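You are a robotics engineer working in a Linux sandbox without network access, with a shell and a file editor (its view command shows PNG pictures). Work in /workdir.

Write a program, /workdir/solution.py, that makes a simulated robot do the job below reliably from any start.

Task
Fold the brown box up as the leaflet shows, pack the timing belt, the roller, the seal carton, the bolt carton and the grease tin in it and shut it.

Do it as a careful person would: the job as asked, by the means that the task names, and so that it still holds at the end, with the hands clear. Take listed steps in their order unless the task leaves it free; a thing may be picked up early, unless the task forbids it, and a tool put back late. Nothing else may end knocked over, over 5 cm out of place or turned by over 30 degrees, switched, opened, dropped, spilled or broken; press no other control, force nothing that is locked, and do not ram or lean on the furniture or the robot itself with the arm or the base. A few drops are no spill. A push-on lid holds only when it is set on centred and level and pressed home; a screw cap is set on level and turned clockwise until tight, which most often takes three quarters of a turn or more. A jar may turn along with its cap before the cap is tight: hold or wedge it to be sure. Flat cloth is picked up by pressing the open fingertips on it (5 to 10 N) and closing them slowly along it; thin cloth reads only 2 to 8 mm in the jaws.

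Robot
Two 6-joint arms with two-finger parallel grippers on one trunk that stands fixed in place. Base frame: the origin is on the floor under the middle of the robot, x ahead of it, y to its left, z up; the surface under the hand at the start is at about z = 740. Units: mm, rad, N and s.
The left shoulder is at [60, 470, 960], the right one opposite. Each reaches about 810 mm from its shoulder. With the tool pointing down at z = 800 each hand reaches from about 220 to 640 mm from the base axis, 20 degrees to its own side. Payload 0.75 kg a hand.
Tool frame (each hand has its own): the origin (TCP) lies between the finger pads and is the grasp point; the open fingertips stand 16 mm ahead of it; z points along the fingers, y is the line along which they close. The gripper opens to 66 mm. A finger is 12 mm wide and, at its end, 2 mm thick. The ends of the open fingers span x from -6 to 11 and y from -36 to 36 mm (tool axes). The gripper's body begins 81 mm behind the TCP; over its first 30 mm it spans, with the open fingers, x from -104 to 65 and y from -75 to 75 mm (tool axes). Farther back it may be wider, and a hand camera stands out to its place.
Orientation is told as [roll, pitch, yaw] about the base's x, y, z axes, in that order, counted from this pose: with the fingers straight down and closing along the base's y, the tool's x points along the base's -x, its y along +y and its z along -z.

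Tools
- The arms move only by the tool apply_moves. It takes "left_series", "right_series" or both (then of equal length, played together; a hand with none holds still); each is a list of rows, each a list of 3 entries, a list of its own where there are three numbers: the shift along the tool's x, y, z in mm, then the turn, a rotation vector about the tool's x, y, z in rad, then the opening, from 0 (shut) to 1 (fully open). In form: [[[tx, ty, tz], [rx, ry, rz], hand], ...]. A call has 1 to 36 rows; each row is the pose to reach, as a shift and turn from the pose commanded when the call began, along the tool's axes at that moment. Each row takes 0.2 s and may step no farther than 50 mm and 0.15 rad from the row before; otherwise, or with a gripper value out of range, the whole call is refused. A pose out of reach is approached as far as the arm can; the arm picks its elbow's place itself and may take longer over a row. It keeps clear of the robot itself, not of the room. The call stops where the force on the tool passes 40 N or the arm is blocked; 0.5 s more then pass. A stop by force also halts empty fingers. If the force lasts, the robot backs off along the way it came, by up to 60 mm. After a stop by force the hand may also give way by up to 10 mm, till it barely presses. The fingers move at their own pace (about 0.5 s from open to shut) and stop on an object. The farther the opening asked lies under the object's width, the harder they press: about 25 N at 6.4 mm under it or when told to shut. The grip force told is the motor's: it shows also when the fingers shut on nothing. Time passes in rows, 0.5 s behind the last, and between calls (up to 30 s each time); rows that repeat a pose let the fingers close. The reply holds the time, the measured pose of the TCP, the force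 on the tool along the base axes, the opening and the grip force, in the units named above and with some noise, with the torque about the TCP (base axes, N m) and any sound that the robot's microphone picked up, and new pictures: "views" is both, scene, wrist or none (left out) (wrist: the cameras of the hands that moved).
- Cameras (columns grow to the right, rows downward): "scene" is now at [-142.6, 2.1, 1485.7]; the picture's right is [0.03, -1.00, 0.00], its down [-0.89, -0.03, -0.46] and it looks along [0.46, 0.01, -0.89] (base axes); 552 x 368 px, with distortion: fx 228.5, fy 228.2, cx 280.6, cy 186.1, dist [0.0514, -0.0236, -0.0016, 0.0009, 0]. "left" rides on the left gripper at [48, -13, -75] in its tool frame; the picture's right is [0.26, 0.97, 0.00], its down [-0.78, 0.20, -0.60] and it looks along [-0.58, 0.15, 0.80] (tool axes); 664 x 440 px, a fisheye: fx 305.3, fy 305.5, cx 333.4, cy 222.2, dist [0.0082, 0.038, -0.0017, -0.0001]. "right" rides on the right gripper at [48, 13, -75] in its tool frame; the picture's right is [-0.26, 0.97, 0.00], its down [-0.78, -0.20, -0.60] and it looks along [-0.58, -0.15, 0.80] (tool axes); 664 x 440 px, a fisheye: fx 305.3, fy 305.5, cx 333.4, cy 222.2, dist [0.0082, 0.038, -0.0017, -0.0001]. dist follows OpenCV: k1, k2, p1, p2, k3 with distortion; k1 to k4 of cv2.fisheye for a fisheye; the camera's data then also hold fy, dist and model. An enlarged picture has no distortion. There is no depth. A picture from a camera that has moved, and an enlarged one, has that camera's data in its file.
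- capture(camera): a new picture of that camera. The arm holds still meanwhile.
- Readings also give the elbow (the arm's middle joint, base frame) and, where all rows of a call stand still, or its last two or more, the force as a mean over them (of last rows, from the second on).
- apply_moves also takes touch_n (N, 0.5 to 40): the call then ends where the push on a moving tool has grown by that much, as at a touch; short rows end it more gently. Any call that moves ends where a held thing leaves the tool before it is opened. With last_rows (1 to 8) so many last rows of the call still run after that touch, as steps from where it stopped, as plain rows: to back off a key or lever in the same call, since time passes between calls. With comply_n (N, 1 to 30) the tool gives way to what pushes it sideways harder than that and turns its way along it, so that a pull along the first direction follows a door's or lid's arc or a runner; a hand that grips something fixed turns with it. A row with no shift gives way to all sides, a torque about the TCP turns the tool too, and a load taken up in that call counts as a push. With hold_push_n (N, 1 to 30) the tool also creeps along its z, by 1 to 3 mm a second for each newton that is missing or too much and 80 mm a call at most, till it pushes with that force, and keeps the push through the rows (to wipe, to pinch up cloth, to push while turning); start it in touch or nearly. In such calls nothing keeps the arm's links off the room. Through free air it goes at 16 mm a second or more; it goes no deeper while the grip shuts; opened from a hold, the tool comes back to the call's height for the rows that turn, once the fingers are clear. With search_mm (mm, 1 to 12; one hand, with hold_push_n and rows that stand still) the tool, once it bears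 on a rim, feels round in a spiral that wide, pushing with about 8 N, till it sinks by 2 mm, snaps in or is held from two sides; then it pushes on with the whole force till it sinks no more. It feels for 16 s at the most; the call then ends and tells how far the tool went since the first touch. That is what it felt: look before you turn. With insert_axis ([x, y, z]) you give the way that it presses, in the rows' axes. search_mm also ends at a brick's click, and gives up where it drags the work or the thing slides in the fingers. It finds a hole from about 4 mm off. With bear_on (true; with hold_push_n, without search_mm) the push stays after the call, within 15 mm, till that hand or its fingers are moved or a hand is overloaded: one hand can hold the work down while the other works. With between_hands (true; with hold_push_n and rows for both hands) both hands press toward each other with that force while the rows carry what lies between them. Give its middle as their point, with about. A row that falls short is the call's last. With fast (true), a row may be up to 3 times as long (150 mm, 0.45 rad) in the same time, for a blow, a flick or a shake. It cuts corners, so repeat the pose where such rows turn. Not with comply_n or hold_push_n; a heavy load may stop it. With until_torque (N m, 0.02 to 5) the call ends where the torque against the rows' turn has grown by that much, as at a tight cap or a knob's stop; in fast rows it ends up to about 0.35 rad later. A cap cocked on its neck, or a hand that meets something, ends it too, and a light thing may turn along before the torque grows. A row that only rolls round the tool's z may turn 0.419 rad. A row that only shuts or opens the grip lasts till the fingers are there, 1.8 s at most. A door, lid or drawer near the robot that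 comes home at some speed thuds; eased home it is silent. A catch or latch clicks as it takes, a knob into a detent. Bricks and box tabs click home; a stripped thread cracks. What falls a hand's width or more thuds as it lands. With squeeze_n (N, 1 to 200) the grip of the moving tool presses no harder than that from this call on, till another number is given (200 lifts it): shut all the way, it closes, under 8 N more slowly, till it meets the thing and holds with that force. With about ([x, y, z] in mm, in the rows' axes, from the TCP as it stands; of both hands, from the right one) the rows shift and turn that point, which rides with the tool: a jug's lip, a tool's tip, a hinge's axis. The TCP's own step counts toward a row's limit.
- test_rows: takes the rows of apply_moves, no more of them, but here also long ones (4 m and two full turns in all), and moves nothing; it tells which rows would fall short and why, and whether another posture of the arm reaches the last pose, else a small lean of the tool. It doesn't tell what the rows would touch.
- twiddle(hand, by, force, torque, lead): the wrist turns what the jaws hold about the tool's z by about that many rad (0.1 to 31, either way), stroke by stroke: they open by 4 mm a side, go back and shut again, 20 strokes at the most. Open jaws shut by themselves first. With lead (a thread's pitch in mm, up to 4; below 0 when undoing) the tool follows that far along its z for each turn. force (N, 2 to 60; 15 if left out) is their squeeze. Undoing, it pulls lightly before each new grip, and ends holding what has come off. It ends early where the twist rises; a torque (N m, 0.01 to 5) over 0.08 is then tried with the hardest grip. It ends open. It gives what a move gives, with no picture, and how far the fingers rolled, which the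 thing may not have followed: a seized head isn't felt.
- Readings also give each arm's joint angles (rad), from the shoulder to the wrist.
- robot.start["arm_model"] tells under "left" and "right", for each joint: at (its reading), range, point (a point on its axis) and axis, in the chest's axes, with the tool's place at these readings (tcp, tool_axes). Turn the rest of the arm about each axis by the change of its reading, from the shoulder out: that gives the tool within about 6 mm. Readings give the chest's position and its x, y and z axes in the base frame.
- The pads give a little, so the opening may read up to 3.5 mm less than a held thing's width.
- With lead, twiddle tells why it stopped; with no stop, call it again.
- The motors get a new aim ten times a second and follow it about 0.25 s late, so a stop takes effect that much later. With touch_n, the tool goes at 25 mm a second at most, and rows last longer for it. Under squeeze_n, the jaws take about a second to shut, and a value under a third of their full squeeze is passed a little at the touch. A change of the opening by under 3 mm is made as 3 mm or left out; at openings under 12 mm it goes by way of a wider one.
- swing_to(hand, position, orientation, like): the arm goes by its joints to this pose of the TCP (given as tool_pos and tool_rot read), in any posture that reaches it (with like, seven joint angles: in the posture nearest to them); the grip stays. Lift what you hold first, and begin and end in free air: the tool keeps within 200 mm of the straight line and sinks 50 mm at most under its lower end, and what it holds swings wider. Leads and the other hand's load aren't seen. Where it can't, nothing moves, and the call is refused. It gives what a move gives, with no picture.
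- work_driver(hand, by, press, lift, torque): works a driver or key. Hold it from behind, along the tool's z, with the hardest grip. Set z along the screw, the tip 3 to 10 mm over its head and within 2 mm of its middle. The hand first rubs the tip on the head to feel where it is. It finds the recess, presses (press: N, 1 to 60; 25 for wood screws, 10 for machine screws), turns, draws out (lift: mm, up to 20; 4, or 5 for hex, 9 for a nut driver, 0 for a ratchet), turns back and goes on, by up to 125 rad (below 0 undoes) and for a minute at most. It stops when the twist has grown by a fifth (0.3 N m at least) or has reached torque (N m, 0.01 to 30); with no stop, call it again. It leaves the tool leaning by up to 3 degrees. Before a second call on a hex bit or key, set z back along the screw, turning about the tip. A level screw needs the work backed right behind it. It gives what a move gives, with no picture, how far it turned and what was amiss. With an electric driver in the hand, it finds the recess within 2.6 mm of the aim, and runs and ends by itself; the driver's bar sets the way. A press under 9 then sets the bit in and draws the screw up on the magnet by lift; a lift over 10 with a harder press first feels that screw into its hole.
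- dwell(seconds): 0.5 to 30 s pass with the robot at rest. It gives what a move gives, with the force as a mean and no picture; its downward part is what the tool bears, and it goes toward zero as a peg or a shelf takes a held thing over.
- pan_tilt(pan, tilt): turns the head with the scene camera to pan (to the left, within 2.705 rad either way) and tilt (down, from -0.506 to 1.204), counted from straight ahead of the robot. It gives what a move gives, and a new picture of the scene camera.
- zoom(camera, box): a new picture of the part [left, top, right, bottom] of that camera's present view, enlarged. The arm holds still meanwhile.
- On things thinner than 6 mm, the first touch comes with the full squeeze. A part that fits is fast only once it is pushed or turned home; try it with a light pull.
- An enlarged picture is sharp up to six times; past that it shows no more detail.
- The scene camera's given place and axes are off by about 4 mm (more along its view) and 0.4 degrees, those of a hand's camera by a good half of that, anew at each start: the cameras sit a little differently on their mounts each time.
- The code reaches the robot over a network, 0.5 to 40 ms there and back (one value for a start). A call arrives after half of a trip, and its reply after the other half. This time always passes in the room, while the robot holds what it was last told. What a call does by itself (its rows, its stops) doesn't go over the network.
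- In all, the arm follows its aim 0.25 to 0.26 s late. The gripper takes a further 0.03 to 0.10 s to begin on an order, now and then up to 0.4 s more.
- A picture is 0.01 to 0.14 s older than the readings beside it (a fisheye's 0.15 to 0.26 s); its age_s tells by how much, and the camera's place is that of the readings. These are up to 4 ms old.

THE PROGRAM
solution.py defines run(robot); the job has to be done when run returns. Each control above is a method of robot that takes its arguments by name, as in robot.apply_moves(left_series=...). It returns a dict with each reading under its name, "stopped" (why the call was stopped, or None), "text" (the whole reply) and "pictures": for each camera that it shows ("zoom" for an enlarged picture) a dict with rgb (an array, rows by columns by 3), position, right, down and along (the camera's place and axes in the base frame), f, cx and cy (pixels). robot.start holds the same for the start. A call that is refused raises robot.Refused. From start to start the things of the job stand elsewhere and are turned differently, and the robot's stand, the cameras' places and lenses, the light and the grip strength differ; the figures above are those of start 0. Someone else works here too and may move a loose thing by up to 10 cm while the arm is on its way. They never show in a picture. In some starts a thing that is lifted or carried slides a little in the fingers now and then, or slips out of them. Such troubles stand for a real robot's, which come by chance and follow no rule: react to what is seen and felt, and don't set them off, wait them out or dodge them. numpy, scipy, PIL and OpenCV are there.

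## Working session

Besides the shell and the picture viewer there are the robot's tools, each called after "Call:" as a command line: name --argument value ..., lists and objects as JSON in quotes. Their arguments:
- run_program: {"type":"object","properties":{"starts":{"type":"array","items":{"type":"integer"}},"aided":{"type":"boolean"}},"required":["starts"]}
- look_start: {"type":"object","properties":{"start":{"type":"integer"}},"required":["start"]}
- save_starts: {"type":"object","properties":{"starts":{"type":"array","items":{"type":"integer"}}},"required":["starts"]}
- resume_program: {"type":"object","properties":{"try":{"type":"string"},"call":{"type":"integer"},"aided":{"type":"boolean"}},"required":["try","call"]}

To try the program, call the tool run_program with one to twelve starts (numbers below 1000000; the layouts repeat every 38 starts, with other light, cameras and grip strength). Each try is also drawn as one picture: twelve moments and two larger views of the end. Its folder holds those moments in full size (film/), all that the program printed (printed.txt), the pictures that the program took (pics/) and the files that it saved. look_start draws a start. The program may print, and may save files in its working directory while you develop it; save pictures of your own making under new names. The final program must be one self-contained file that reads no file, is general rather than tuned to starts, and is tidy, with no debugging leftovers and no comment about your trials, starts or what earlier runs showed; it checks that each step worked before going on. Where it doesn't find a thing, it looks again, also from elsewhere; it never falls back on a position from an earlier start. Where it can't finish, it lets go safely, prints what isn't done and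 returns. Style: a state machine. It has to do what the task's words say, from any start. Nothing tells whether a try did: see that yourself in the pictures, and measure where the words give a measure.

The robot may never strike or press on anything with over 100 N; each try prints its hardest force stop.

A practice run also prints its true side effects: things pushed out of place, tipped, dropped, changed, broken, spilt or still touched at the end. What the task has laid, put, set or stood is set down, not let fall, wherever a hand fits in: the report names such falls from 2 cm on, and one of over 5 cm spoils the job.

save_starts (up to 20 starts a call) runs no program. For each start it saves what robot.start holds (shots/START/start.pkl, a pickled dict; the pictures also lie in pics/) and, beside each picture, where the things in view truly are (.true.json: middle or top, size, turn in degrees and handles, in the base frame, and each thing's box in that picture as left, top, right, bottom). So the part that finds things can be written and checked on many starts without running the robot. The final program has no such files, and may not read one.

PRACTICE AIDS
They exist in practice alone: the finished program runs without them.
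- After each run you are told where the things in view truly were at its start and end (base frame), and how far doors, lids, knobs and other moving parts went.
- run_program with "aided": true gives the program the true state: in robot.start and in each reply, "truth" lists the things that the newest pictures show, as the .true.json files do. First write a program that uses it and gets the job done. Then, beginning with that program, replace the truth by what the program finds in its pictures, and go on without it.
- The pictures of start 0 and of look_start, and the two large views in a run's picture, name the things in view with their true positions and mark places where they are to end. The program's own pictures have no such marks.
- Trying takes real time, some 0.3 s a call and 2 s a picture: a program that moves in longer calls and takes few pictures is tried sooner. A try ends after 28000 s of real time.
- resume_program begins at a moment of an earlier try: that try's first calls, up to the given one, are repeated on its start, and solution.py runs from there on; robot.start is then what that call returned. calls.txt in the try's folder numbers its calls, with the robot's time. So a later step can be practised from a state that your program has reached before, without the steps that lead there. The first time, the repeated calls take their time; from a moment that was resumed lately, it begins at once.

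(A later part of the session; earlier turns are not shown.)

View /tmp/a.png

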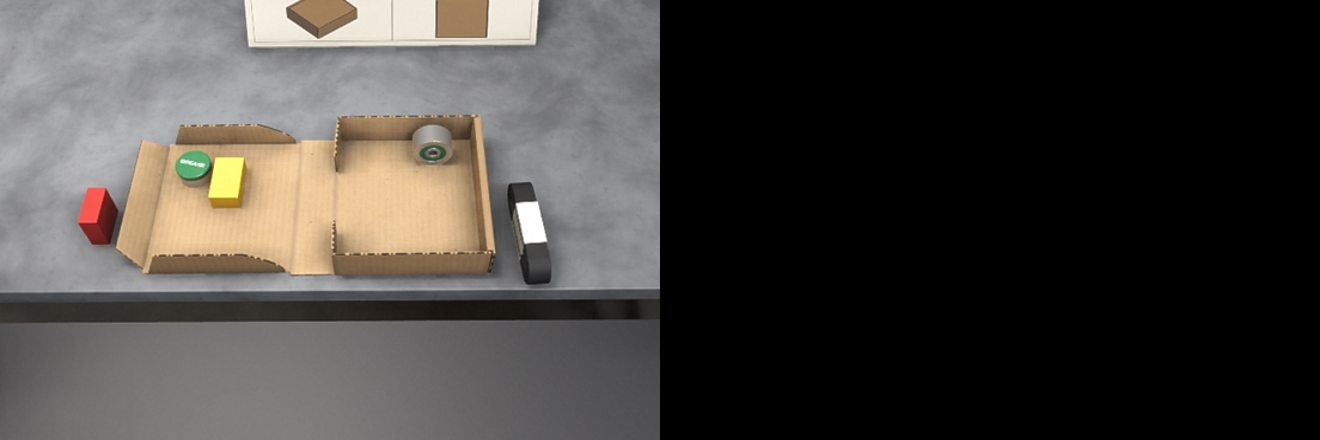

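```bash
cd /workdir; wc -l src/*; cat src/p1_model.py
```

```text
   283 src/p1_model.py
   305 src/p2_arms.py
   362 src/p3_vision.py
   143 src/p4_bench.py
   662 src/p5_skills.py
   300 src/p6_job.py
  2055 total
"""Fold a die-cut box with two arms, pack five parts into it and shut it.

Lengths are in mm and forces in N; hinge angles and leans are in degrees, joint angles and yaws in rad.
The box frame has its origin on the table under the middle of the box floor, with Y toward the lid.
"Far" and "near" are the box's +X and -X sides.
"""
from collections import Counter, namedtuple
from functools import partial
from itertools import product

import cv2
import numpy as np
from scipy.ndimage import gaussian_filter1d

TABLE = 740.0
ZERO = np.zeros(3)
EX, EY, UP = np.eye(3)


class Trouble(Exception):
    """A step did not work; the state machine clears the hands and tries it again."""


# ------------------------------------------------------------------------------------------- geometry

def unit(v):
    return np.asarray(v, float) / np.linalg.norm(v)


def rotation(vector):
    return cv2.Rodrigues(np.array(vector, float))[0]


def rotation_vector(matrix):
    return cv2.Rodrigues(np.array(matrix, float))[0].ravel()


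def roll(a):
    c, s = np.cos(a), np.sin(a)
    return np.array([[1, 0, 0], [0, c, -s], [0, s, c]])


def pitch(a):
    c, s = np.cos(a), np.sin(a)
    return np.array([[c, 0, s], [0, 1, 0], [-s, 0, c]])


def yaw(a):
    c, s = np.cos(a), np.sin(a)
    return np.array([[c, -s, 0], [s, c, 0], [0, 0, 1]])


def heading(degrees):
    return np.array([np.cos(np.radians(degrees)), np.sin(np.radians(degrees))])


def tool_axes(closing, lean=ZERO):
    """Axes of a hand that points down and closes along `closing`, its wrist tilted by the vector `lean`."""
    y = unit(closing)
    return rotation(np.cross(UP, np.radians(lean))) @ np.column_stack([np.cross(y, -UP), y, -UP])


def grid(low, high, step):
    """Points on the table, x by y."""
    x, y = np.meshgrid(np.arange(low[0], high[0], step), np.arange(low[1], high[1], step), indexing='ij')
    return np.dstack([x, y, np.full(x.shape, TABLE)])


def hull(points):
    """The corners of the convex hull of plane points, counter-clockwise, as indices."""
    return cv2.convexHull(np.asarray(points, np.float32), returnPoints=False).ravel()


def outward(polygon):
    side = np.roll(polygon, -1, 0) - polygon
    return np.c_[side[:, 1], -side[:, 0]] / np.maximum(np.linalg.norm(side, axis=1), 1e-9)[:, None]


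def outside(polygon, points):
    """How far points lie beyond the sides of a convex polygon (negative inside)."""
    normals = outward(polygon)
    return (points @ normals.T - (normals * polygon).sum(1)).max(-1)


def gap(a, b):
    """The distance between two convex polygons (negative if they overlap)."""
    return max((q @ outward(p).T - (outward(p) * p).sum(1)).min(0).max() for p, q in ((a, b), (b, a)))


Solid = namedtuple('Solid', 'centre axes half')


def block(low, high, axes=np.eye(3), origin=ZERO):
    low, high = np.array(low, float), np.array(high, float)
    return Solid(origin + axes @ (low + high) / 2, axes, (high - low) / 2)


def estimate(residuals, spread, tolerance, start):
    """Parameters that bring the residuals toward zero, outliers aside; `spread` is how large each may be."""
    x = np.array(start, float)
    for _ in range(3):
        now = residuals(x)
        slope = np.column_stack([(residuals(x + step / 1000) - now) * 1000 for step in np.diag(spread)])
        weighted = slope.T * 0.2 / (tolerance ** 2 + now ** 2)
        x -= spread * np.linalg.solve(weighted @ slope + np.eye(len(x)), weighted @ now + x / spread)
    return x


def climb(score, start, steps):
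    """The nearest peak of a score, by trial steps that are halved twice."""
    x, best = np.array(start, float), score(start)
    for size in (1, 0.5, 0.25):
        for _ in range(12):
            trials = [x + sign * size * step for step in np.diag(steps) if step.any() for sign in (1, -1)]
            scores = [score(trial) for trial in trials]
            if max(scores) <= best:
                break
            x, best = trials[np.argmax(scores)], max(scores)
    return x


class Solids:
    """A set of oriented blocks that tells its distance from spheres."""

    def __init__(self, solids):
        self.centres, self.axes, self.halves = (np.array(v) for v in zip(*solids))

    def distance(self, spheres):
        beyond = np.abs((spheres[:, :3] - self.centres[:, None]) @ self.axes) - self.halves[:, None]
        distance = np.linalg.norm(np.maximum(beyond, 0), axis=2) + np.minimum(beyond.max(2), 0)
        return (distance - spheres[:, 3]).min()


def sphere_gap(a, b):
    return (np.linalg.norm(a[:, None, :3] - b[:, :3], axis=2) - a[:, 3:] - b[:, 3]).min()


# ------------------------------------------------------------------------------------------- the things

CARD = 3.0
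WALL, WALL_TOP, INNER_WALL, LID, FLAP = 48.1, 6.7, 45.9, 173.0, 40.0
HALF_X, HALF_Y, EAR_Y, WING_X = 101.5, 91.6, 88.2, 97.0
SIDES = {'far': 1, 'near': -1}
FRONT, BACK = ('front wall', 'wall top', 'inner wall'), ('back wall', 'lid')

Panel = namedtuple('Panel', 'parent hinge axis corners')


def make_panels():
    """The blank lying flat, parents first. A positive angle lifts a panel toward its parent's inner face."""
    panels = {}

    def add(name, parent, hinge, away, outline):
        corners = np.array([(x, y, z) for z in (0, CARD) for x, y in outline], float)
        panels[name] = Panel(parent, np.r_[hinge, CARD / 2], np.cross(away, UP), corners)

    def across(*half):
        return [(s * x, y) for x, y in half for s in (1, -1)]

    add('floor', None, (0, 0), EX, across((HALF_X, -HALF_Y), (HALF_X, HALF_Y)))
    add('front wall', 'floor', (0, -HALF_Y), -EY, across((103, -HALF_Y), (103, -139.7)))
    add('wall top', 'front wall', (0, -139.7), -EY, across((99, -139.7), (99, -146.4)))
    add('inner wall', 'wall top', (0, -146.4), -EY, across((98.7, -146.4), (95.8, -192.3)))
    add('back wall', 'floor', (0, HALF_Y), EY, across((HALF_X, HALF_Y), (HALF_X, 139.7)))
    add('lid', 'back wall', (0, 139.7), EY, across((WING_X, 139.7), (WING_X, 312.7)))
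    add('flap', 'lid', (0, 312.7), EY, across((93, 312.7), (81, 352.7)))
    for end, s in SIDES.items():
        def mirrored(*outline):
            return [(s * x, y) for x, y in outline]

        add(f'{end} tab', 'inner wall', (0, -192.3), -EY,
            mirrored((38.5, -192.3), (40.5, -195.3), (71.5, -195.3), (73.5, -192.3)))
        add(f'{end} side', 'floor', (s * HALF_X, 0), s * EX,
            mirrored((HALF_X, -EAR_Y), (149.6, -EAR_Y), (149.6, EAR_Y), (HALF_X, EAR_Y)))
        add(f'{end} front ear', f'{end} side', (0, -EAR_Y), -EY,
            mirrored((104.5, -EAR_Y), (104.5, -148.2), (137.5, -148.2), (147.6, -128.2), (147.6, -EAR_Y)))
        add(f'{end} back ear', f'{end} side', (0, EAR_Y), EY,
            mirrored((104.5, EAR_Y), (104.5, 143.2), (138, 143.2), (147.6, 123.2), (147.6, EAR_Y)))
        add(f'{end} wing', 'lid', (s * WING_X, 0), s * EX,
            mirrored((WING_X, 146), (104, 147.5), (113, 153), (122, 163), (130, 175.5), (137, 189), (137, 290.5),
                     (WING_X, 306)))
    return panels


PANELS = make_panels()


def spring_back(angle):
    """Where a crease comes to rest after it was bent this far."""
    return max(0.0, 0.65 * (angle - 15))


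def spring(angle, farthest=0.0):
    """How far (rad) a crease at `angle` is strained, once it has been bent as far as `farthest`."""
    return max(0.0, np.radians(angle - max(0.0, 0.68 * (max(farthest, angle) - 15))))


class Box:
    """Where the box stands and how each crease is bent."""

    def __init__(self, x, y, turn, angles=None):
        self.place = np.array([x, y, turn], float)
        self.angles = dict(angles or dict.fromkeys(PANELS, 0.0))

    @property
    def axes(self):
        return yaw(self.place[2])

    @property
    def origin(self):
        return np.r_[self.place[:2], TABLE]

    def at(self, *point):
        return self.origin + self.axes @ np.array(point, float)

    def local(self, point):
        return (point - self.origin) @ self.axes

    def tool(self, closing, lean=ZERO):
        return self.axes @ tool_axes(closing, lean)

    def changed(self, by=ZERO, angles=()):
        return Box(*(self.place + by), {**self.angles, **dict(angles)})

    def frames(self):
        """For each panel the turn and shift that take its flat coordinates to the base frame."""
        frames = {None: (self.axes, self.origin)}
        for name, panel in PANELS.items():
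            axes, shift = frames[panel.parent]
            bend = rotation(panel.axis * np.radians(self.angles[name]))
            frames[name] = axes @ bend, shift + axes @ (panel.hinge - bend @ panel.hinge)
        del frames[None]
        return frames

    def corners(self):
        return [PANELS[name].corners @ axes.T + shift for name, (axes, shift) in self.frames().items()]

    def solids(self):
        return [block(PANELS[name].corners.min(0), PANELS[name].corners.max(0), *frame)
                for name, frame in self.frames().items()]


# size: length, width, height; slot: its place in the box; closing: the box axis along which it is held there
Kind = namedtuple('Kind', 'size shape slot closing')
KINDS = {
    'timing belt': Kind((137, 43, 26), 'oval', (-52, 7), EX),
    'roller': Kind((50, 50, 27), 'round', (63, -29), EY),
    'seal carton': Kind((50, 50, 22), 'square', (4, 38), EY),
    'bolt carton': Kind((62, 36, 24), 'oblong', (3, -31), EX),
    'grease tin': Kind((44, 44, 24), 'round', (62, 38), EY),
}


class Item:
    """A part to be packed: the middle of its underside and the yaw of its length."""

    def __init__(self, name, foot, turn=0.0):
        self.name, self.kind = name, KINDS[name]
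        self.foot, self.turn = np.array(foot, float), turn

    def outline(self, inset=0):
        length, width = np.array(self.kind.size[:2]) - 2 * inset
        if self.kind.shape in ('square', 'oblong'):
            flat = np.array([(1, 1), (-1, 1), (-1, -1), (1, -1)]) * (length / 2, width / 2)
        else:
            flat = heading(np.arange(7.5, 360, 15)).T * width / 2
            flat[:, 0] += np.sign(flat[:, 0]) * (length - width) / 2
        return flat @ yaw(self.turn)[:2, :2].T + self.foot[:2]

    def corners(self, inset=0, bottom=0):
        return np.array([(x, y, self.foot[2] + z) for z in (bottom, self.kind.size[2]) for x, y in self.outline(inset)])

    def solid(self):
        length, width, height = self.kind.size
        return block((-length / 2, -width / 2, 0), (length / 2, width / 2, height), yaw(self.turn), self.foot)

    def spheres(self):
        length, width, height = self.kind.size
        return np.array([np.r_[self.foot + yaw(self.turn) @ (x, y, height / 2), 15]
                         for x in np.linspace(12 - length / 2, length / 2 - 12, 2 + length // 60)
                         for y in (12 - width / 2, width / 2 - 12)])
```

```bash
cd /workdir; cat src/p5_skills.py
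```

```text
# ------------------------------------------------------------------------------------------- using the hands

class Hands:
    """Moves that every step needs."""

    def __init__(self, body, bench):
        self.body, self.bench = body, bench
        self.left, self.right = body.arms

    def easiest(self, arm, options, ways, liking=lambda option: 0):
        """The option whose ways the arm takes with the most room to spare."""
        solids = self.bench.solids()
        ease, option = max(((arm.ease(ways(option), solids) + liking(option), option) for option in options),
                           key=lambda entry: entry[0])
        if ease < -0.5:
            raise Trouble(f'the {arm.name} hand cannot get to its work')
        return option

    def approach(self, arm, way, finger=0, height=70):
        """Go to a pose from straight above."""
        above = Way(np.r_[way.tip[:2], max(way.tip[2], TABLE + height)], way.axes, way.opening)
        arm.travel(above, self.bench.solids(box=True), finger)
        if way.tip[2] < above.tip[2]:
            arm.move(way, finger=finger)

    def lift_off(self, arm, height=80, opening=None):
        """Stop pushing, then rise."""
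        tip, opening = arm.tip(), arm.row.opening if opening is None else opening
        arm.move(Way(tip, arm.axes, opening), Way(np.r_[tip[:2], max(tip[2], TABLE + height)], arm.axes, opening),
                 squeeze_n=200)

    def park(self, *arms):
        for arm in arms or self.body.arms:
            rest = Way(np.array([280, -arm.sign * 500, 1020]), FINGERS_DOWN, OPEN)
            if np.linalg.norm(arm.tip() - rest.tip) > 30:
                arm.travel(rest, self.bench.solids(box=self.bench.box is not None))

    def withdraw(self, arm):
        """Let go of whatever the hand touches and back it out of the work."""
        opening = min(OPEN, arm.width + 12) if arm.width > 1.5 else 0
        arm.load = arm.load[:0]
        tip, back = arm.tip(), -arm.axes[:, 2]
        arm.row = arm.row._replace(opening=opening)
        for way_out in back / max(back[2], 0.5), UP:
            ways = [Way(tip, arm.axes, opening, rows=3), Way(tip + way_out * max(20, TABLE + 90 - tip[2]), arm.axes, opening)]
            if all(arm.solve(way) is not None for way in ways):
                return arm.move(*ways, squeeze_n=200)
        arm.wait(0.6, squeeze_n=200)

    def hold(self, arm, spot, closing, lean, opening, force):
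        """Pin the blank to the table with both fingertips at this spot, the wrist leaning along Y."""
        box = self.bench.box
        way = Way(box.at(*spot, 4 + 5 * abs(np.sin(np.radians(lean)))), box.tool(closing, lean * EY), opening)
        self.approach(arm, way._replace(tip=way.tip + 10 * UP))
        arm.bear(way, force)
        if arm.tip()[2] > way.tip[2] + 8:
            raise Trouble(f'the {arm.name} hand came down on something')

    def peer(self, arm, y, *loose, height=90):
        """Measure the box with this hand's camera above its middle line. Notices if the box has moved away."""
        box = self.bench.box

        def ways(option):
            side, lean = option
            return [Way(box.at(0, y, height), box.tool(side * EX, -side * lean * EY), OPEN)]

        def near(option):
            q = arm.solve(ways(option)[0])
            return 0 if q is None else -0.1 * np.abs(q - arm.row.joints).max() + 0.002 * option[1]

        arm.travel(ways(self.easiest(arm, product((1, -1), (15, 0, -15)), ways, liking=near))[0],
                   self.bench.solids(box=True))
        self.bench.look(*loose, arm=arm)
        if np.linalg.norm(self.bench.box.origin - box.origin) > 20:
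            raise Trouble('the box has been moved')
        return self.bench.box.angles

    def drag(self, goal):
        """Slide the blank over the table with the fingertips of both hands, pulling harder until they are there."""
        box, holds = self.bench.box, {}
        poses = [box.changed(share * (goal.place - box.place)) for share in np.linspace(0, 1, 5)]
        for arm, y in (self.right, -25), (self.left, 235):
            def way(pose, option):
                x, closing, lean = option
                return Way(pose.at(x, y, 4), pose.tool(closing * EY, -lean * EX), OPEN)

            option = self.easiest(arm, product((-40, 0, 40), (1, -1), (0, 15)), lambda o: [way(box, o), way(goal, o)],
                                  liking=lambda o: -0.002 * (abs(o[0]) + o[2]))
            holds[arm] = [way(pose, option) for pose in poses]
            self.approach(arm, holds[arm][0]._replace(tip=holds[arm][0].tip + 10 * UP))
        self.body.play({arm: arm.line([ways[0]._replace(push=-12 * UP)], step=5) for arm, ways in holds.items()})
        if any(arm.tip()[2] > TABLE + 14 for arm in holds):
            raise Trouble('a hand came down on something')
        tips = np.array([[way.tip for way in ways] for ways in holds.values()])
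        tips[:, :, 2] = [[arm.tip()[2]] for arm in holds]
        shifts = tips[:, -1] - tips[:, 0]
        targets = shifts + [arm.tip() for arm in holds]

        def pulls(presses):
            return np.stack([sliding_pulls(pose, goal.place - box.place, hands, presses)
                             for pose, hands in zip(poses, tips.swapaxes(0, 1))], 1)

        def slip(presses):
            return (np.linalg.norm(pulls(presses), axis=2).mean(1) / presses).max() + 0.01 * presses.max()

        presses = min((np.array([press, 27 - press]) for press in range(7, 21)), key=slip)
        rows, first = 2 + int(np.linalg.norm(shifts, axis=1).max() / 40), 0
        for friction in np.arange(0.45, 1.05, 0.08):
            pushes = friction * pulls(presses) - presses[:, None, None] * UP
            self.body.play({arm: arm.line([Way(tip, way.axes, OPEN, push, rows)
                                           for tip, way, push in zip(tips[n], ways, pushes[n])][first:])
                            for n, (arm, ways) in enumerate(holds.items())})
            rows, first = 2, -1
            if ((targets - [arm.tip() for arm in holds]) * shifts).sum() < 1.5 * np.linalg.norm(shifts, axis=1).sum():
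                break
        self.body.play({arm: arm.line([Way(arm.tip(), arm.axes, OPEN, -12 * UP, 2), Way(arm.tip(), arm.axes, OPEN, rows=3),
                                       Way(arm.tip() + 70 * UP, arm.axes, OPEN)]) for arm in holds})
        self.bench.move_box(goal.changed(angles=box.angles))


def sliding_pulls(box, motion, hands, presses):
    """The pulls at two hands that keep the blank sliding this way, for a coefficient of friction of 1."""
    feet = np.array([box.at(x, y, 0) for y in (-HALF_Y, HALF_Y, 140, 310) for x in (-HALF_X, HALF_X)])
    forces = np.array([unit(np.r_[motion[:2], 0] + np.cross(motion[2] * UP, foot - box.origin)) * load
                       for foot, load in zip(feet, np.repeat(presses / 4, 4))])
    span = hands[1] - hands[0]
    couple = np.cross(np.cross(feet - hands.mean(0), forces).sum(0) * UP, span) / (span @ span)
    along = span * (forces.sum(0) @ span) / (span @ span)
    return (forces.sum(0) - along) / 2 + np.array([-couple, couple]) + np.outer(presses / presses.sum(), along)


# A flap that lies flat at first: a point on its crease, the way in from there, its length, the wrist's lean,
# the crease's stiffness in N m per rad, how far below the flap's edge the finger pushes, how far it is overfolded.
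Flap = namedtuple('Flap', 'name hinge inward length lean stiffness depth overfold')


class Folding(Hands):
    """Ways of bending the card."""

    def finger_for(self, arm, ways):
        """Which finger (1 or -1) goes on the inner side; the camera is best on the hand's low side."""
        return self.easiest(arm, (1, -1), ways, liking=lambda inner: -0.01 * np.sign(ways(inner)[0].axes[2, 0]))

    def pinch(self, arm, flap, angle, vigour, inset=10, farthest=45):
        """Press one finger down inside the crease, push the other against the flap's edge and roll the edge up."""
        box = self.bench.box
        anchor, press = box.at(*(flap.hinge + inset * flap.inward)) + 4 * UP, -10 * UP

        def edge(bend):
            c, s = heading(bend)
            return np.array([inset + flap.length * c + 1.5 * s, flap.length * s - 1.5 * c - 1.5])

        def way(inner, tilt, width, under=0):
            axes = rotation(np.cross(UP, box.axes @ flap.inward) * np.radians(tilt)) @ box.tool(inner * flap.inward, flap.lean)
            return Way(anchor - inner * axes[:, 1] * under / 2, axes, width - under, press)

        def middle(way, inner):
            return way._replace(tip=way.tip - inner * way.axes[:, 1] * way.opening / 2)

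        inner = self.finger_for(arm, lambda side: [middle(way(side, tilt, 55), side) for tilt in (-2, 20, 45)])
        wide, heights = min(OPEN, inset + flap.length + 8), []
        self.approach(arm, Way(anchor + 12 * UP, way(inner, -6, wide).axes, wide), inner, height=60)
        for finger, probe in (-inner, way(inner, -6, wide)._replace(tip=anchor + 3.5 * UP)), (inner, way(inner, 1, wide)):
            arm.move(probe, probe._replace(rows=2), finger=inner, step=5)
            heights.append(arm.tip(finger)[2])
        level = np.degrees((heights[0] - heights[1]) / wide) - 1
        up_finger = edge(angle) @ heading(90 + level)
        width = edge(angle) @ heading(level) - 0.087 * up_finger
        arm.move(way(inner, level, wide), way(inner, level, width + 1), finger=inner)
        press = (-13 if angle > 5 else -20) * UP + vigour * box.axes @ flap.inward
        arm.move(way(inner, level, width), way(inner, level, width - 3, 6), finger=inner, squeeze_n=vigour + 4)
        up_finger, stroke = up_finger if angle > 5 else -1, []
        for bend in np.arange(angle + 5, 150, 5):
            out, up = edge(bend)
            lifted = np.degrees(np.arctan2(up, out) - np.arcsin(up_finger / np.hypot(out, up)))
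            if lifted <= farthest:
                tilt, reached = lifted, bend
                stroke.append(way(inner, tilt, edge(bend) @ heading(tilt) - 0.087 * up_finger - 3, 6))
        arm.move(*stroke, finger=inner)
        press = -12 * UP
        arm.move(way(inner, tilt, OPEN), finger=inner, squeeze_n=200)
        back = way(inner, tilt / 2, OPEN)
        arm.move(back, back._replace(push=ZERO), Way(anchor + 50 * UP, back.axes, OPEN), finger=inner)
        return max(angle, spring_back(reached))

    def sweep(self, arm, flap, start, top):
        """Push a flap that already stands up a little round its crease with one finger, as far as `top`."""
        box = self.bench.box
        hinge, inward = box.at(*flap.hinge[:2], CARD / 2), box.axes @ flap.inward
        bent, bias = start / 0.68 + 15, np.zeros(3)

        def directions(angle):
            c, s = heading(angle)
            return UP * s - inward * c, UP * c + inward * s

        def way(inner, angle):
            along, normal = directions(angle)
            depth = max(np.interp(angle, (25, 70), (0, flap.depth)), min(start / 3, 6))
            tip = hinge + flap.length * along - 1.5 * normal - depth * directions(max(angle, 85))[0]
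            force = 1000 * flap.stiffness * spring(angle, bent) / (flap.length - depth * (angle > 85))
            force += np.interp(angle, (133, 145, 160), (0, 5, 8)) * ('side' in flap.name)
            return Way(tip + bias, box.tool(inner * flap.inward, flap.lean), OPEN,
                       force * normal - along * np.interp(angle, (30, 65), (8, 0)))

        inner = self.finger_for(arm, lambda side: [
            way(side, angle)._replace(tip=way(side, angle).tip + 33 * inward) for angle in (start, 90, top)])
        first = way(inner, start)
        outside_flap = Way(first.tip - 9 * inward, first.axes, OPEN, rows=2)
        self.approach(arm, Way(outside_flap.tip + 8 * UP, first.axes, OPEN), -inner)
        arm.move(outside_flap, first._replace(push=first.push / 2, rows=3), first._replace(rows=2), finger=-inner)
        angle = start
        for goal in (30, 60, 90, top - 30, top - 12, top - 4, top, top, top):
            if angle <= goal <= top:
                arm.move(*(way(inner, a) for a in np.linspace(angle, goal, int((goal - angle) / 6) + 2)[1:]), finger=-inner)
                angle = goal
                if angle >= 60 and np.linalg.norm(arm.force) < 18:
                    error, (along, normal) = way(inner, angle).tip - bias - arm.tip(-inner), directions(angle)
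                    bias += 0.9 * normal * (error @ normal) + 0.3 * along * (error @ along) * (angle >= 90)
        arm.wait(2)
        rest, bent = max(start, spring_back(top)), max(bent, top)
        for goal in np.linspace(top, rest, 3)[1:]:
            bias *= 0.3
            arm.move(*(way(inner, a) for a in np.linspace(angle, goal, 6)[1:]), finger=-inner)
            angle = goal
        clear = way(inner, rest).tip - 12 * inward
        arm.move(Way(clear, first.axes, OPEN), Way(clear + 50 * UP, first.axes, OPEN), finger=-inner)
        return rest

    def raise_flap(self, arm, flap, least, viewpoint, carried=()):
        """Bend a flap until it rests at `least` or more. `carried` are creases that may bend along with it."""
        top, slips = flap.overfold, 0
        for rounds_left in reversed(range(8)):
            angle = self.peer(arm, viewpoint, flap.name, *carried)[flap.name]
            if angle >= least:
                return
            if not rounds_left:
                break
            if angle < 4:
                lean, vigour = ((1, 10), (1.5, 13), (0, 13))[slips % 3]
                angle, slips = self.pinch(arm, flap._replace(lean=lean * flap.lean), 0, vigour), slips + 1
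            elif angle < 24:
                angle = self.pinch(arm, flap, angle, 10)
            else:
                angle, top = self.sweep(arm, flap, angle, top), min(top + 3, flap.overfold + 8)
            self.bench.expect(**{flap.name: angle}, **dict.fromkeys(carried, -36 * (angle > 80)))
        raise Trouble(f'the {flap.name} does not stay up')

    def turn_ear(self, arm, side, row, start, top):
        """Push an ear (at X = side, Y = row, each 1 or -1) in round its upright crease with one finger."""
        box, finger, bias, bent = self.bench.box, -side * row, np.zeros(3), start / 0.68 + 15
        root = box.at(side * 103, row * EAR_Y, 17)

        def directions(angle):
            c, s = heading(angle)
            return box.axes @ (-side * s, row * c, 0), box.axes @ (-side * c, -row * s, 0)

        def way(angle, lean):
            (along, normal), (c, s) = directions(angle), heading(angle)
            tip = root + 45 * along - (1.5 + 4.2 * abs(s) + 2 * max(0, -c)) * normal - np.interp(angle, (40, 140), (0, 4)) * UP
            return Way(tip + bias, box.tool(-row * EX, row * lean * EY), OPEN, normal * 130 * spring(angle, bent) / 45)

        def between_fingers(lean):
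            return [way(a, lean)._replace(tip=way(a, lean).tip - side * 33 * box.axes[:, 0]) for a in (start, 60, top)]

        lean = self.easiest(arm, (27, 35, 42, 48), between_fingers, liking=lambda lean: -0.015 * lean)
< truncated lines 266-403 >
...self.bench.box, 48, np.zeros(3)

        def on_flap(lid, flap, radius=28):
            return lid_point(90, lid, LID, 0) + radius * heading(90 + lid + flap) + 2 * heading(lid + flap)

        def way(lid, front, forward=0, down=1):
            along = [lid_point(90, lid, s, -2.5) for s in np.arange(100, LID, 0.25)]
            rear = min(along, key=lambda p: abs(np.linalg.norm(p - front) - opening) + 1000 * (p[0] < front[0]))
            lean = np.degrees(np.arctan2(*(rear - front)[::-1]))
            return Way(box.at(0, *rear) + bias, box.tool(EY, -lean * EY), opening, box.axes @ (0, forward, -down))

        first = way(72, on_flap(72, min(48, box.angles['flap'] - 6)))
        arm.travel(Way(first.tip + 60 * UP, first.axes, opening), self.bench.solids(box=True), 1)
        bias += arm.descend(first._replace(push=ZERO), (45, 30, 15), 1).tip - first.tip
        arm.move(first._replace(tip=first.tip + bias), finger=1, step=5)

        stop = Way(box.at(0, 106, 38), box.tool(-EX, 45 * EY), 0)
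        backstop.move(Way(backstop.tip() + 10 * UP, stop.axes, 0), stop._replace(tip=stop.tip + 45 * UP))
        stop = backstop.descend(stop, (30, 15))
        backstop.move(stop, Way(stop.tip - 8.5 * box.axes[:, 1], stop.axes, 0, -2 * box.axes[:, 1], 4))

        def gets_to(lid, front, forward=0, down=1):
            rows = arm.line([way(lid, front, forward, down)], 1, step=5, turn=0.04)
            counter = Way(stop.tip - 8.5 * box.axes[:, 1], stop.axes, 0, -(2 + forward) * box.axes[:, 1], len(rows))
            self.body.play({arm: rows, backstop: backstop.line([counter])})
            error = way(lid, front).tip - bias - arm.tip(1)
            if error[2] > -5:
                bias[:] += 0.4 * error
            return error[2] > -5

        for flap, forward in (60, 1), (80, 3), (104, 4.5):
            gets_to(72, on_flap(72, flap), forward)
        for farther in (0, 3, 6, 9):
            gets_to(76, on_flap(76, 104, 27) + (farther, 0), 5 + farther / 3)
            if gets_to(80, (farther - 78, 58), 5.5 + farther / 3) and gets_to(83, (-84, 58), 1):
                break
        else:
            raise Trouble('the flap does not go in behind the front wall')
        for stage in (87, (-89, 56), 0, 2), (90, (-89, 52), 0, 4), (90, (-89, 52), 0, 6):
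            gets_to(*stage)
        arm.shift(80 * UP)
        backstop.move(Way(backstop.tip() + box.axes @ (0, 30, 10), stop.axes, 0), step=5)
        self.bench.expect(back_wall=90, lid=90, flap=90)


# The front wall's, its top's and the inner wall's angles; the wrist's lean; the opening; how far behind the edge
# the finger pushes; the push on the card and the push toward the box; the share of the error that is taken up.
FRONT_ROLL = (
    ((10, 12, 10), 46, 0, 8, 1, 2, 0),
    ((24, 15, 22), 46, 0, 8, 2, 2, 0.7),
    ((45, 17, 24), 44, 20, 12, 3, 0, 0),
    ((60, 20, 25), 42, 50, 14, 3, 0, 0.7),
    ((70, 26, 27), 40, 66, 14, 3, 0, 0.7),
    ((75, 36, 33), 35, 66, 14, 3, 0, 0.7),
    ((78, 50, 44), 28, 66, 13, 4, 0, 0),
    ((80, 64, 54), 17, 58, 11, 5, 0, 0),
    ((83, 75, 63), 10, 44, 10, 5, 0, -1),
    ((86, 84, 73), 5, 27, 10, 4, 2, -1),
    ((90, 90, 90), 0, 5, 12, 0, 3, 0),
)
# The back wall's and the lid's angles, how far along the lid the fingertips are, the wrist's lean, the push.
LID_UP = ((28, 10, 150, 48, 1), (47, 13, 150, 48, 1), (62, 14, 150, 48, 1), (76, 14, 140, 48, 1), (90, 12, 130, 45, 1))
LID_OVER = (*LID_UP, (90, 35, 120, 42, 1), (90, 48, 115, 42, 1), (90, 58, 100, 44, 1), (90, 70, 70, 48, 2))


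def lid_point(back, lid, along, inside):
    """Y and height of a point `along` the lid from its crease and `inside` it."""
    return (HALF_Y, 1.5) + WALL * heading(back) + along * heading(back + lid) + inside * heading(back + lid + 90)


# How an item is held: the angle between the closing line and the item's length, and the lean about that line.
Grip = namedtuple('Grip', 'across lean')
# What folding needs free, as corners in the box frame: the blank with room for fingers, and for the front roll.
ELBOW_ROOM = (((-178, -215), (178, 330)), ((-110, 0), (110, 385)), ((0, -350), (90, 0)))
BLANK = (((-155, -150), (155, 310)), ((-105, -200), (105, 358)))


def intrudes(item, box, areas, margin=0):
    flat = np.array([box.local(np.r_[point, TABLE])[:2] for point in (*item.outline(), item.foot[:2])])
    return any(np.all((flat > np.subtract(low, margin)) & (flat < np.add(high, margin)), axis=1).any() for low, high in areas)


class Carrying(Hands):
    """Picking the items up and setting them down."""

    @staticmethod
    def grasp(item, grip, opening=OPEN):
        closing = np.r_[heading(np.degrees(item.turn) + grip.across), 0]
        axes = rotation(closing * np.radians(grip.lean)) @ tool_axes(closing)
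        return Way(item.foot + 14 * UP - 4 * axes[:, 2] / axes[2, 2], axes, opening)

    def rate(self, arm, item, grip, spare, things, margin):
        """How well the arm gets at an item with this grip, opened this much wider: 1 is with ease, 0 only just."""
        way = self.grasp(item, grip, item.kind.size[1] + spare)
        ease = arm.ease([way._replace(tip=way.tip + 80 * UP), way], Solids(self.bench.furniture))
        if ease > 0:
            ease += min(0, things.distance(arm.spheres(arm.solve(way), way.opening)) - margin) / 6
        return ease

    def plan(self, item, goals):
        """The best arm, grip and goal for taking an item to one of these goals, and their rating."""
        bench, best = self.bench, (0, None, None, None)
        walls = Solids(bench.box.solids()[1:])
        things = Solids([*bench.box.solids()[1:], *(other.solid() for other in bench.items.values() if other is not item)])
        step = {'round': 30, 'square': 90}.get(item.kind.shape, 180)
        for arm, across, lean in product(self.body.arms, range(90, 450, step), (0, 10, -10, 20, -20, 30, -30, 40, -40)):
            grip, cost = Grip(across, lean), 0.005 * abs(lean)
            rating = self.rate(arm, item, grip, 14, things, 2 - 5 * bench.in_box(item)) if 1 - cost > best[0] else 0
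            for rank, goal in goals(grip) if rating - cost > best[0] else ():
                both = min(rating, self.rate(arm, goal, grip, 8, walls, -2)) - cost - rank
                if both > best[0]:
                    best = both, arm, grip, goal
        return best

    def slot(self, item):
        """The item at its place in the box, or a little off it where other items crowd it."""
        box, kind = self.bench.box, item.kind
        turn = box.place[2] + np.pi / 2 * kind.closing[0]
        others = [other.outline() for other in self.bench.contents() if other is not item]
        fingers = np.array([(1, 1), (-1, 1), (-1, -1), (1, -1)]) * (8, kind.size[1] / 2 + 14) @ yaw(turn)[:2, :2].T

        def placed(shift):
            return Item(item.name, box.at(*np.add(kind.slot, shift), CARD), turn)

        def room(shift):
            there = placed(shift)
            return (min([7, self.bench.wall_gap(there) - 5] + [gap(there.outline(), other) for other in others])
                    + min([0] + [gap(fingers + there.foot[:2], other) for other in others]) - 0.3 * np.hypot(*shift))

        return placed(max(product(range(-10, 11, 2), repeat=2), key=room))

    @staticmethod
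    def either_way(goal):
        """A goal turned so that the fingers close across it, whichever way the item is held."""
        return lambda grip: [(0, Item(goal.name, goal.foot, goal.turn + np.radians(way - grip.across))) for way in (90, 270)]

    def free_spot(self, item, boxes):
        """Whether an item would stand on bare table there, clear of other items and of the box at all these places."""
        plan = self.bench.floor_plan
        cells = np.int32((item.outline(-18) - plan.ground[0, 0, :2]) / plan.step)
        if not np.all((cells >= 0) & (cells < plan.marked.shape)) or not plan.marked[tuple(cells.T)].all():
            return False
        return (all(Solids([other.solid()]).distance(item.spheres()) > 35
                    for other in self.bench.items.values() if other.name != item.name)
                and not any(intrudes(item, box, BLANK, 12) for box in boxes)
                and not intrudes(item, boxes[-1], ELBOW_ROOM, 25))

    def parking(self, item, boxes):
        """The item at a few free places on its own side of the table, the handy ones first."""
        side = np.sign(item.foot[1] - boxes[-1].place[1])
        handy = (item.foot + 2 * np.array([400, side * 430, TABLE])) / 3
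        feet = grid((260, 150 if side > 0 else -620), (700, 620 if side > 0 else -150), 20).reshape(-1, 3)
        spots = []
        for foot in sorted(feet, key=lambda foot: np.linalg.norm(foot - handy)):
            if len(spots) < 12 and all(np.linalg.norm(foot - spot.foot) > 50 for spot in spots):
                turned = (Item(item.name, foot, turn) for turn in np.radians((0, 90, 180, 270)))
                spots += [spot for spot in turned if self.free_spot(spot, boxes)]
        return lambda grip: [(np.linalg.norm(spot.foot - handy) / 1000, spot) for spot in spots]

    def pick(self, arm, item, grip):
        """Look at the item once more from close by, take it and lift it. Returns where it was."""
        bench, way = self.bench, self.grasp(item, grip)
        arm.travel(way._replace(tip=way.tip + 75 * unit(UP - way.axes[:, 2])), bench.solids(box=True))
        found = bench.spot(bench.wrist(arm), [item.name], item.foot[:2] - 110, item.foot[:2] + 110)
        seen, period = bench.items[item.name], {'round': 1e-3, 'square': np.pi / 2}.get(item.kind.shape, np.pi)
        seen.turn += period * round((item.turn - seen.turn) / period)
        if not found or np.linalg.norm(seen.foot - item.foot) > 15 or abs(seen.turn - item.turn) > 0.2:
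            doubted, bench.doubted = bench.doubted, item.foot
            if np.linalg.norm(doubted - item.foot) > 6:
                raise Trouble(f'the {item.name} is not where it was')
            seen = item     # the head has seen it at this place twice
        way = arm.descend(self.grasp(seen, grip, item.kind.size[1] + 14), (45, 30, 18, 6))
        arm.move(way, way._replace(opening=0, rows=4), squeeze_n=200)
        if not -7 < arm.width - item.kind.size[1] < 4:
            raise Trouble(f'the {item.name} is not in the fingers')
        place, axes = arm.forward(arm.row.joints)[:2]
        arm.load = np.c_[(seen.spheres()[:, :3] - place) @ axes, seen.spheres()[:, 3]]
        del bench.items[item.name]
        return seen

    def set_down(self, arm, goal, grip, height):
        """Carry the held item to its goal, lower it till it bears and let go."""
        way = self.grasp(goal, grip, 0)
        arm.travel(way._replace(tip=way.tip + height * UP), self.bench.solids(box=True), margin=min(15, height / 2))
        if not -7 < arm.width - goal.kind.size[1] < 6:
            arm.load = arm.load[:0]
            raise Trouble(f'the {goal.name} slipped out of the fingers')
        way = arm.descend(way, np.arange(height - 10, 3, -14))
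        arm.move(way._replace(push=-3 * UP, rows=4))
        self.bench.items[goal.name], arm.load = goal, arm.load[:0]
        way = way._replace(opening=min(OPEN, arm.width + 9))
        arm.move(way._replace(rows=4), way._replace(tip=way.tip + 75 * UP))

    def carry(self, item, arm, grip, goal):
        """Take an item to its goal; if that fails with the item still held, put it back."""
        source = self.pick(arm, item, grip)
        height = 72 if self.bench.in_box(source) or self.bench.in_box(goal) else 44
        try:
            arm.shift(height * UP)
            self.set_down(arm, goal, grip, height)
        except Trouble:
            if len(arm.load) and arm.width > item.kind.size[1] - 7:
                arm.shift(max(0, TABLE + 90 - arm.tip()[2]) * UP)
                self.set_down(arm, source, grip, height)
            raise

    def tug(self, item, boxes):
        """Draw an item that can't be gripped where it is to a better place: hooked from behind, or else by its top."""
        bench, arm = self.bench, self.left if item.foot[1] > boxes[-1].place[1] else self.right
        inward, size = unit((arm.shoulder - item.foot) * (1, 1, 0)), np.array(item.kind.size)
        things = Solids([*bench.furniture, *bench.box.solids()])
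        steps = [length * yaw(turn) @ inward for turn in np.radians(range(0, 360, 30)) for length in (50, 90)]
        steps = [step for step in steps if all(
            things.distance(Item(item.name, item.foot + share * step + 5 * UP, item.turn).spheres()) > -2 for share in (0.5, 1))]
        if not steps:
            raise Trouble(f'the {item.name} cannot be reached')
        step = max(steps, key=lambda step: step @ inward
                   + 60 * self.free_spot(Item(item.name, item.foot + step, item.turn), boxes))
        edge = 1 / np.abs(2 * unit(step) @ yaw(item.turn) / size).max()

        def ways(option):
            closing, lean, hooked = option
            axes = tool_axes(closing * np.cross(UP, inward), lean * inward)
            tip = item.foot + (size[2] + 5 * np.sin(np.radians(lean)) - 13 * hooked) * UP - hooked * (edge + 22) * unit(step)
            return [Way(tip, axes, 20), Way(tip + step + 10 * hooked * unit(step), axes, 20)]

        del bench.items[item.name]
        option = self.easiest(arm, product((1, -1), (0, 20, 35, 43, 50), (1, 0)), ways, lambda o: o[2] - 0.005 * o[1])
        (start, end), press = ways(option), 6 * (1 - option[2]) * UP
        self.approach(arm, start._replace(tip=start.tip + 40 * UP))
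        bias = arm.descend(start, (30, 22 if option[2] else 10)).tip - start.tip
        arm.move(Way(start.tip + bias, start.axes, 20, -press), Way(end.tip + bias, end.axes, 20, 2 * unit(step) - press), step=6)
        self.lift_off(arm)
        bench.items[item.name] = Item(item.name, item.foot + step, item.turn)

    def locate(self, name):
        """Find an item afresh: from the head, else with the hands' cameras from several places."""
        if not self.bench.find_items([name]):
            return self.bench.items[name]
        for arm, (x, y) in product(self.body.arms, ((330, 400), (520, 400), (330, 200), (500, 200), (380, 60))):
            way = Way(np.array([x, -arm.sign * y, TABLE + 170]), tool_axes(EY, -20 * EX), OPEN)
            way = way._replace(axes=tool_axes(-EY, 5 * EX)) if x < 400 else way
            if arm.ease([way], self.bench.solids(box=True)) > 0.3:
                arm.travel(way, self.bench.solids(box=True))
                found = self.bench.spot(self.bench.wrist(arm), [name])
                self.park(arm)
                if found:
                    return self.bench.items[name]
        self.bench.items.pop(name, None)
        raise Trouble(f'the {name} cannot be found')

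    def put_aside(self, item, boxes):
        rating, *how = self.plan(item, self.parking(item, boxes))
        if rating > 0.1:
            self.carry(item, *how)
        else:
            self.tug(item, boxes)
        self.park()
```

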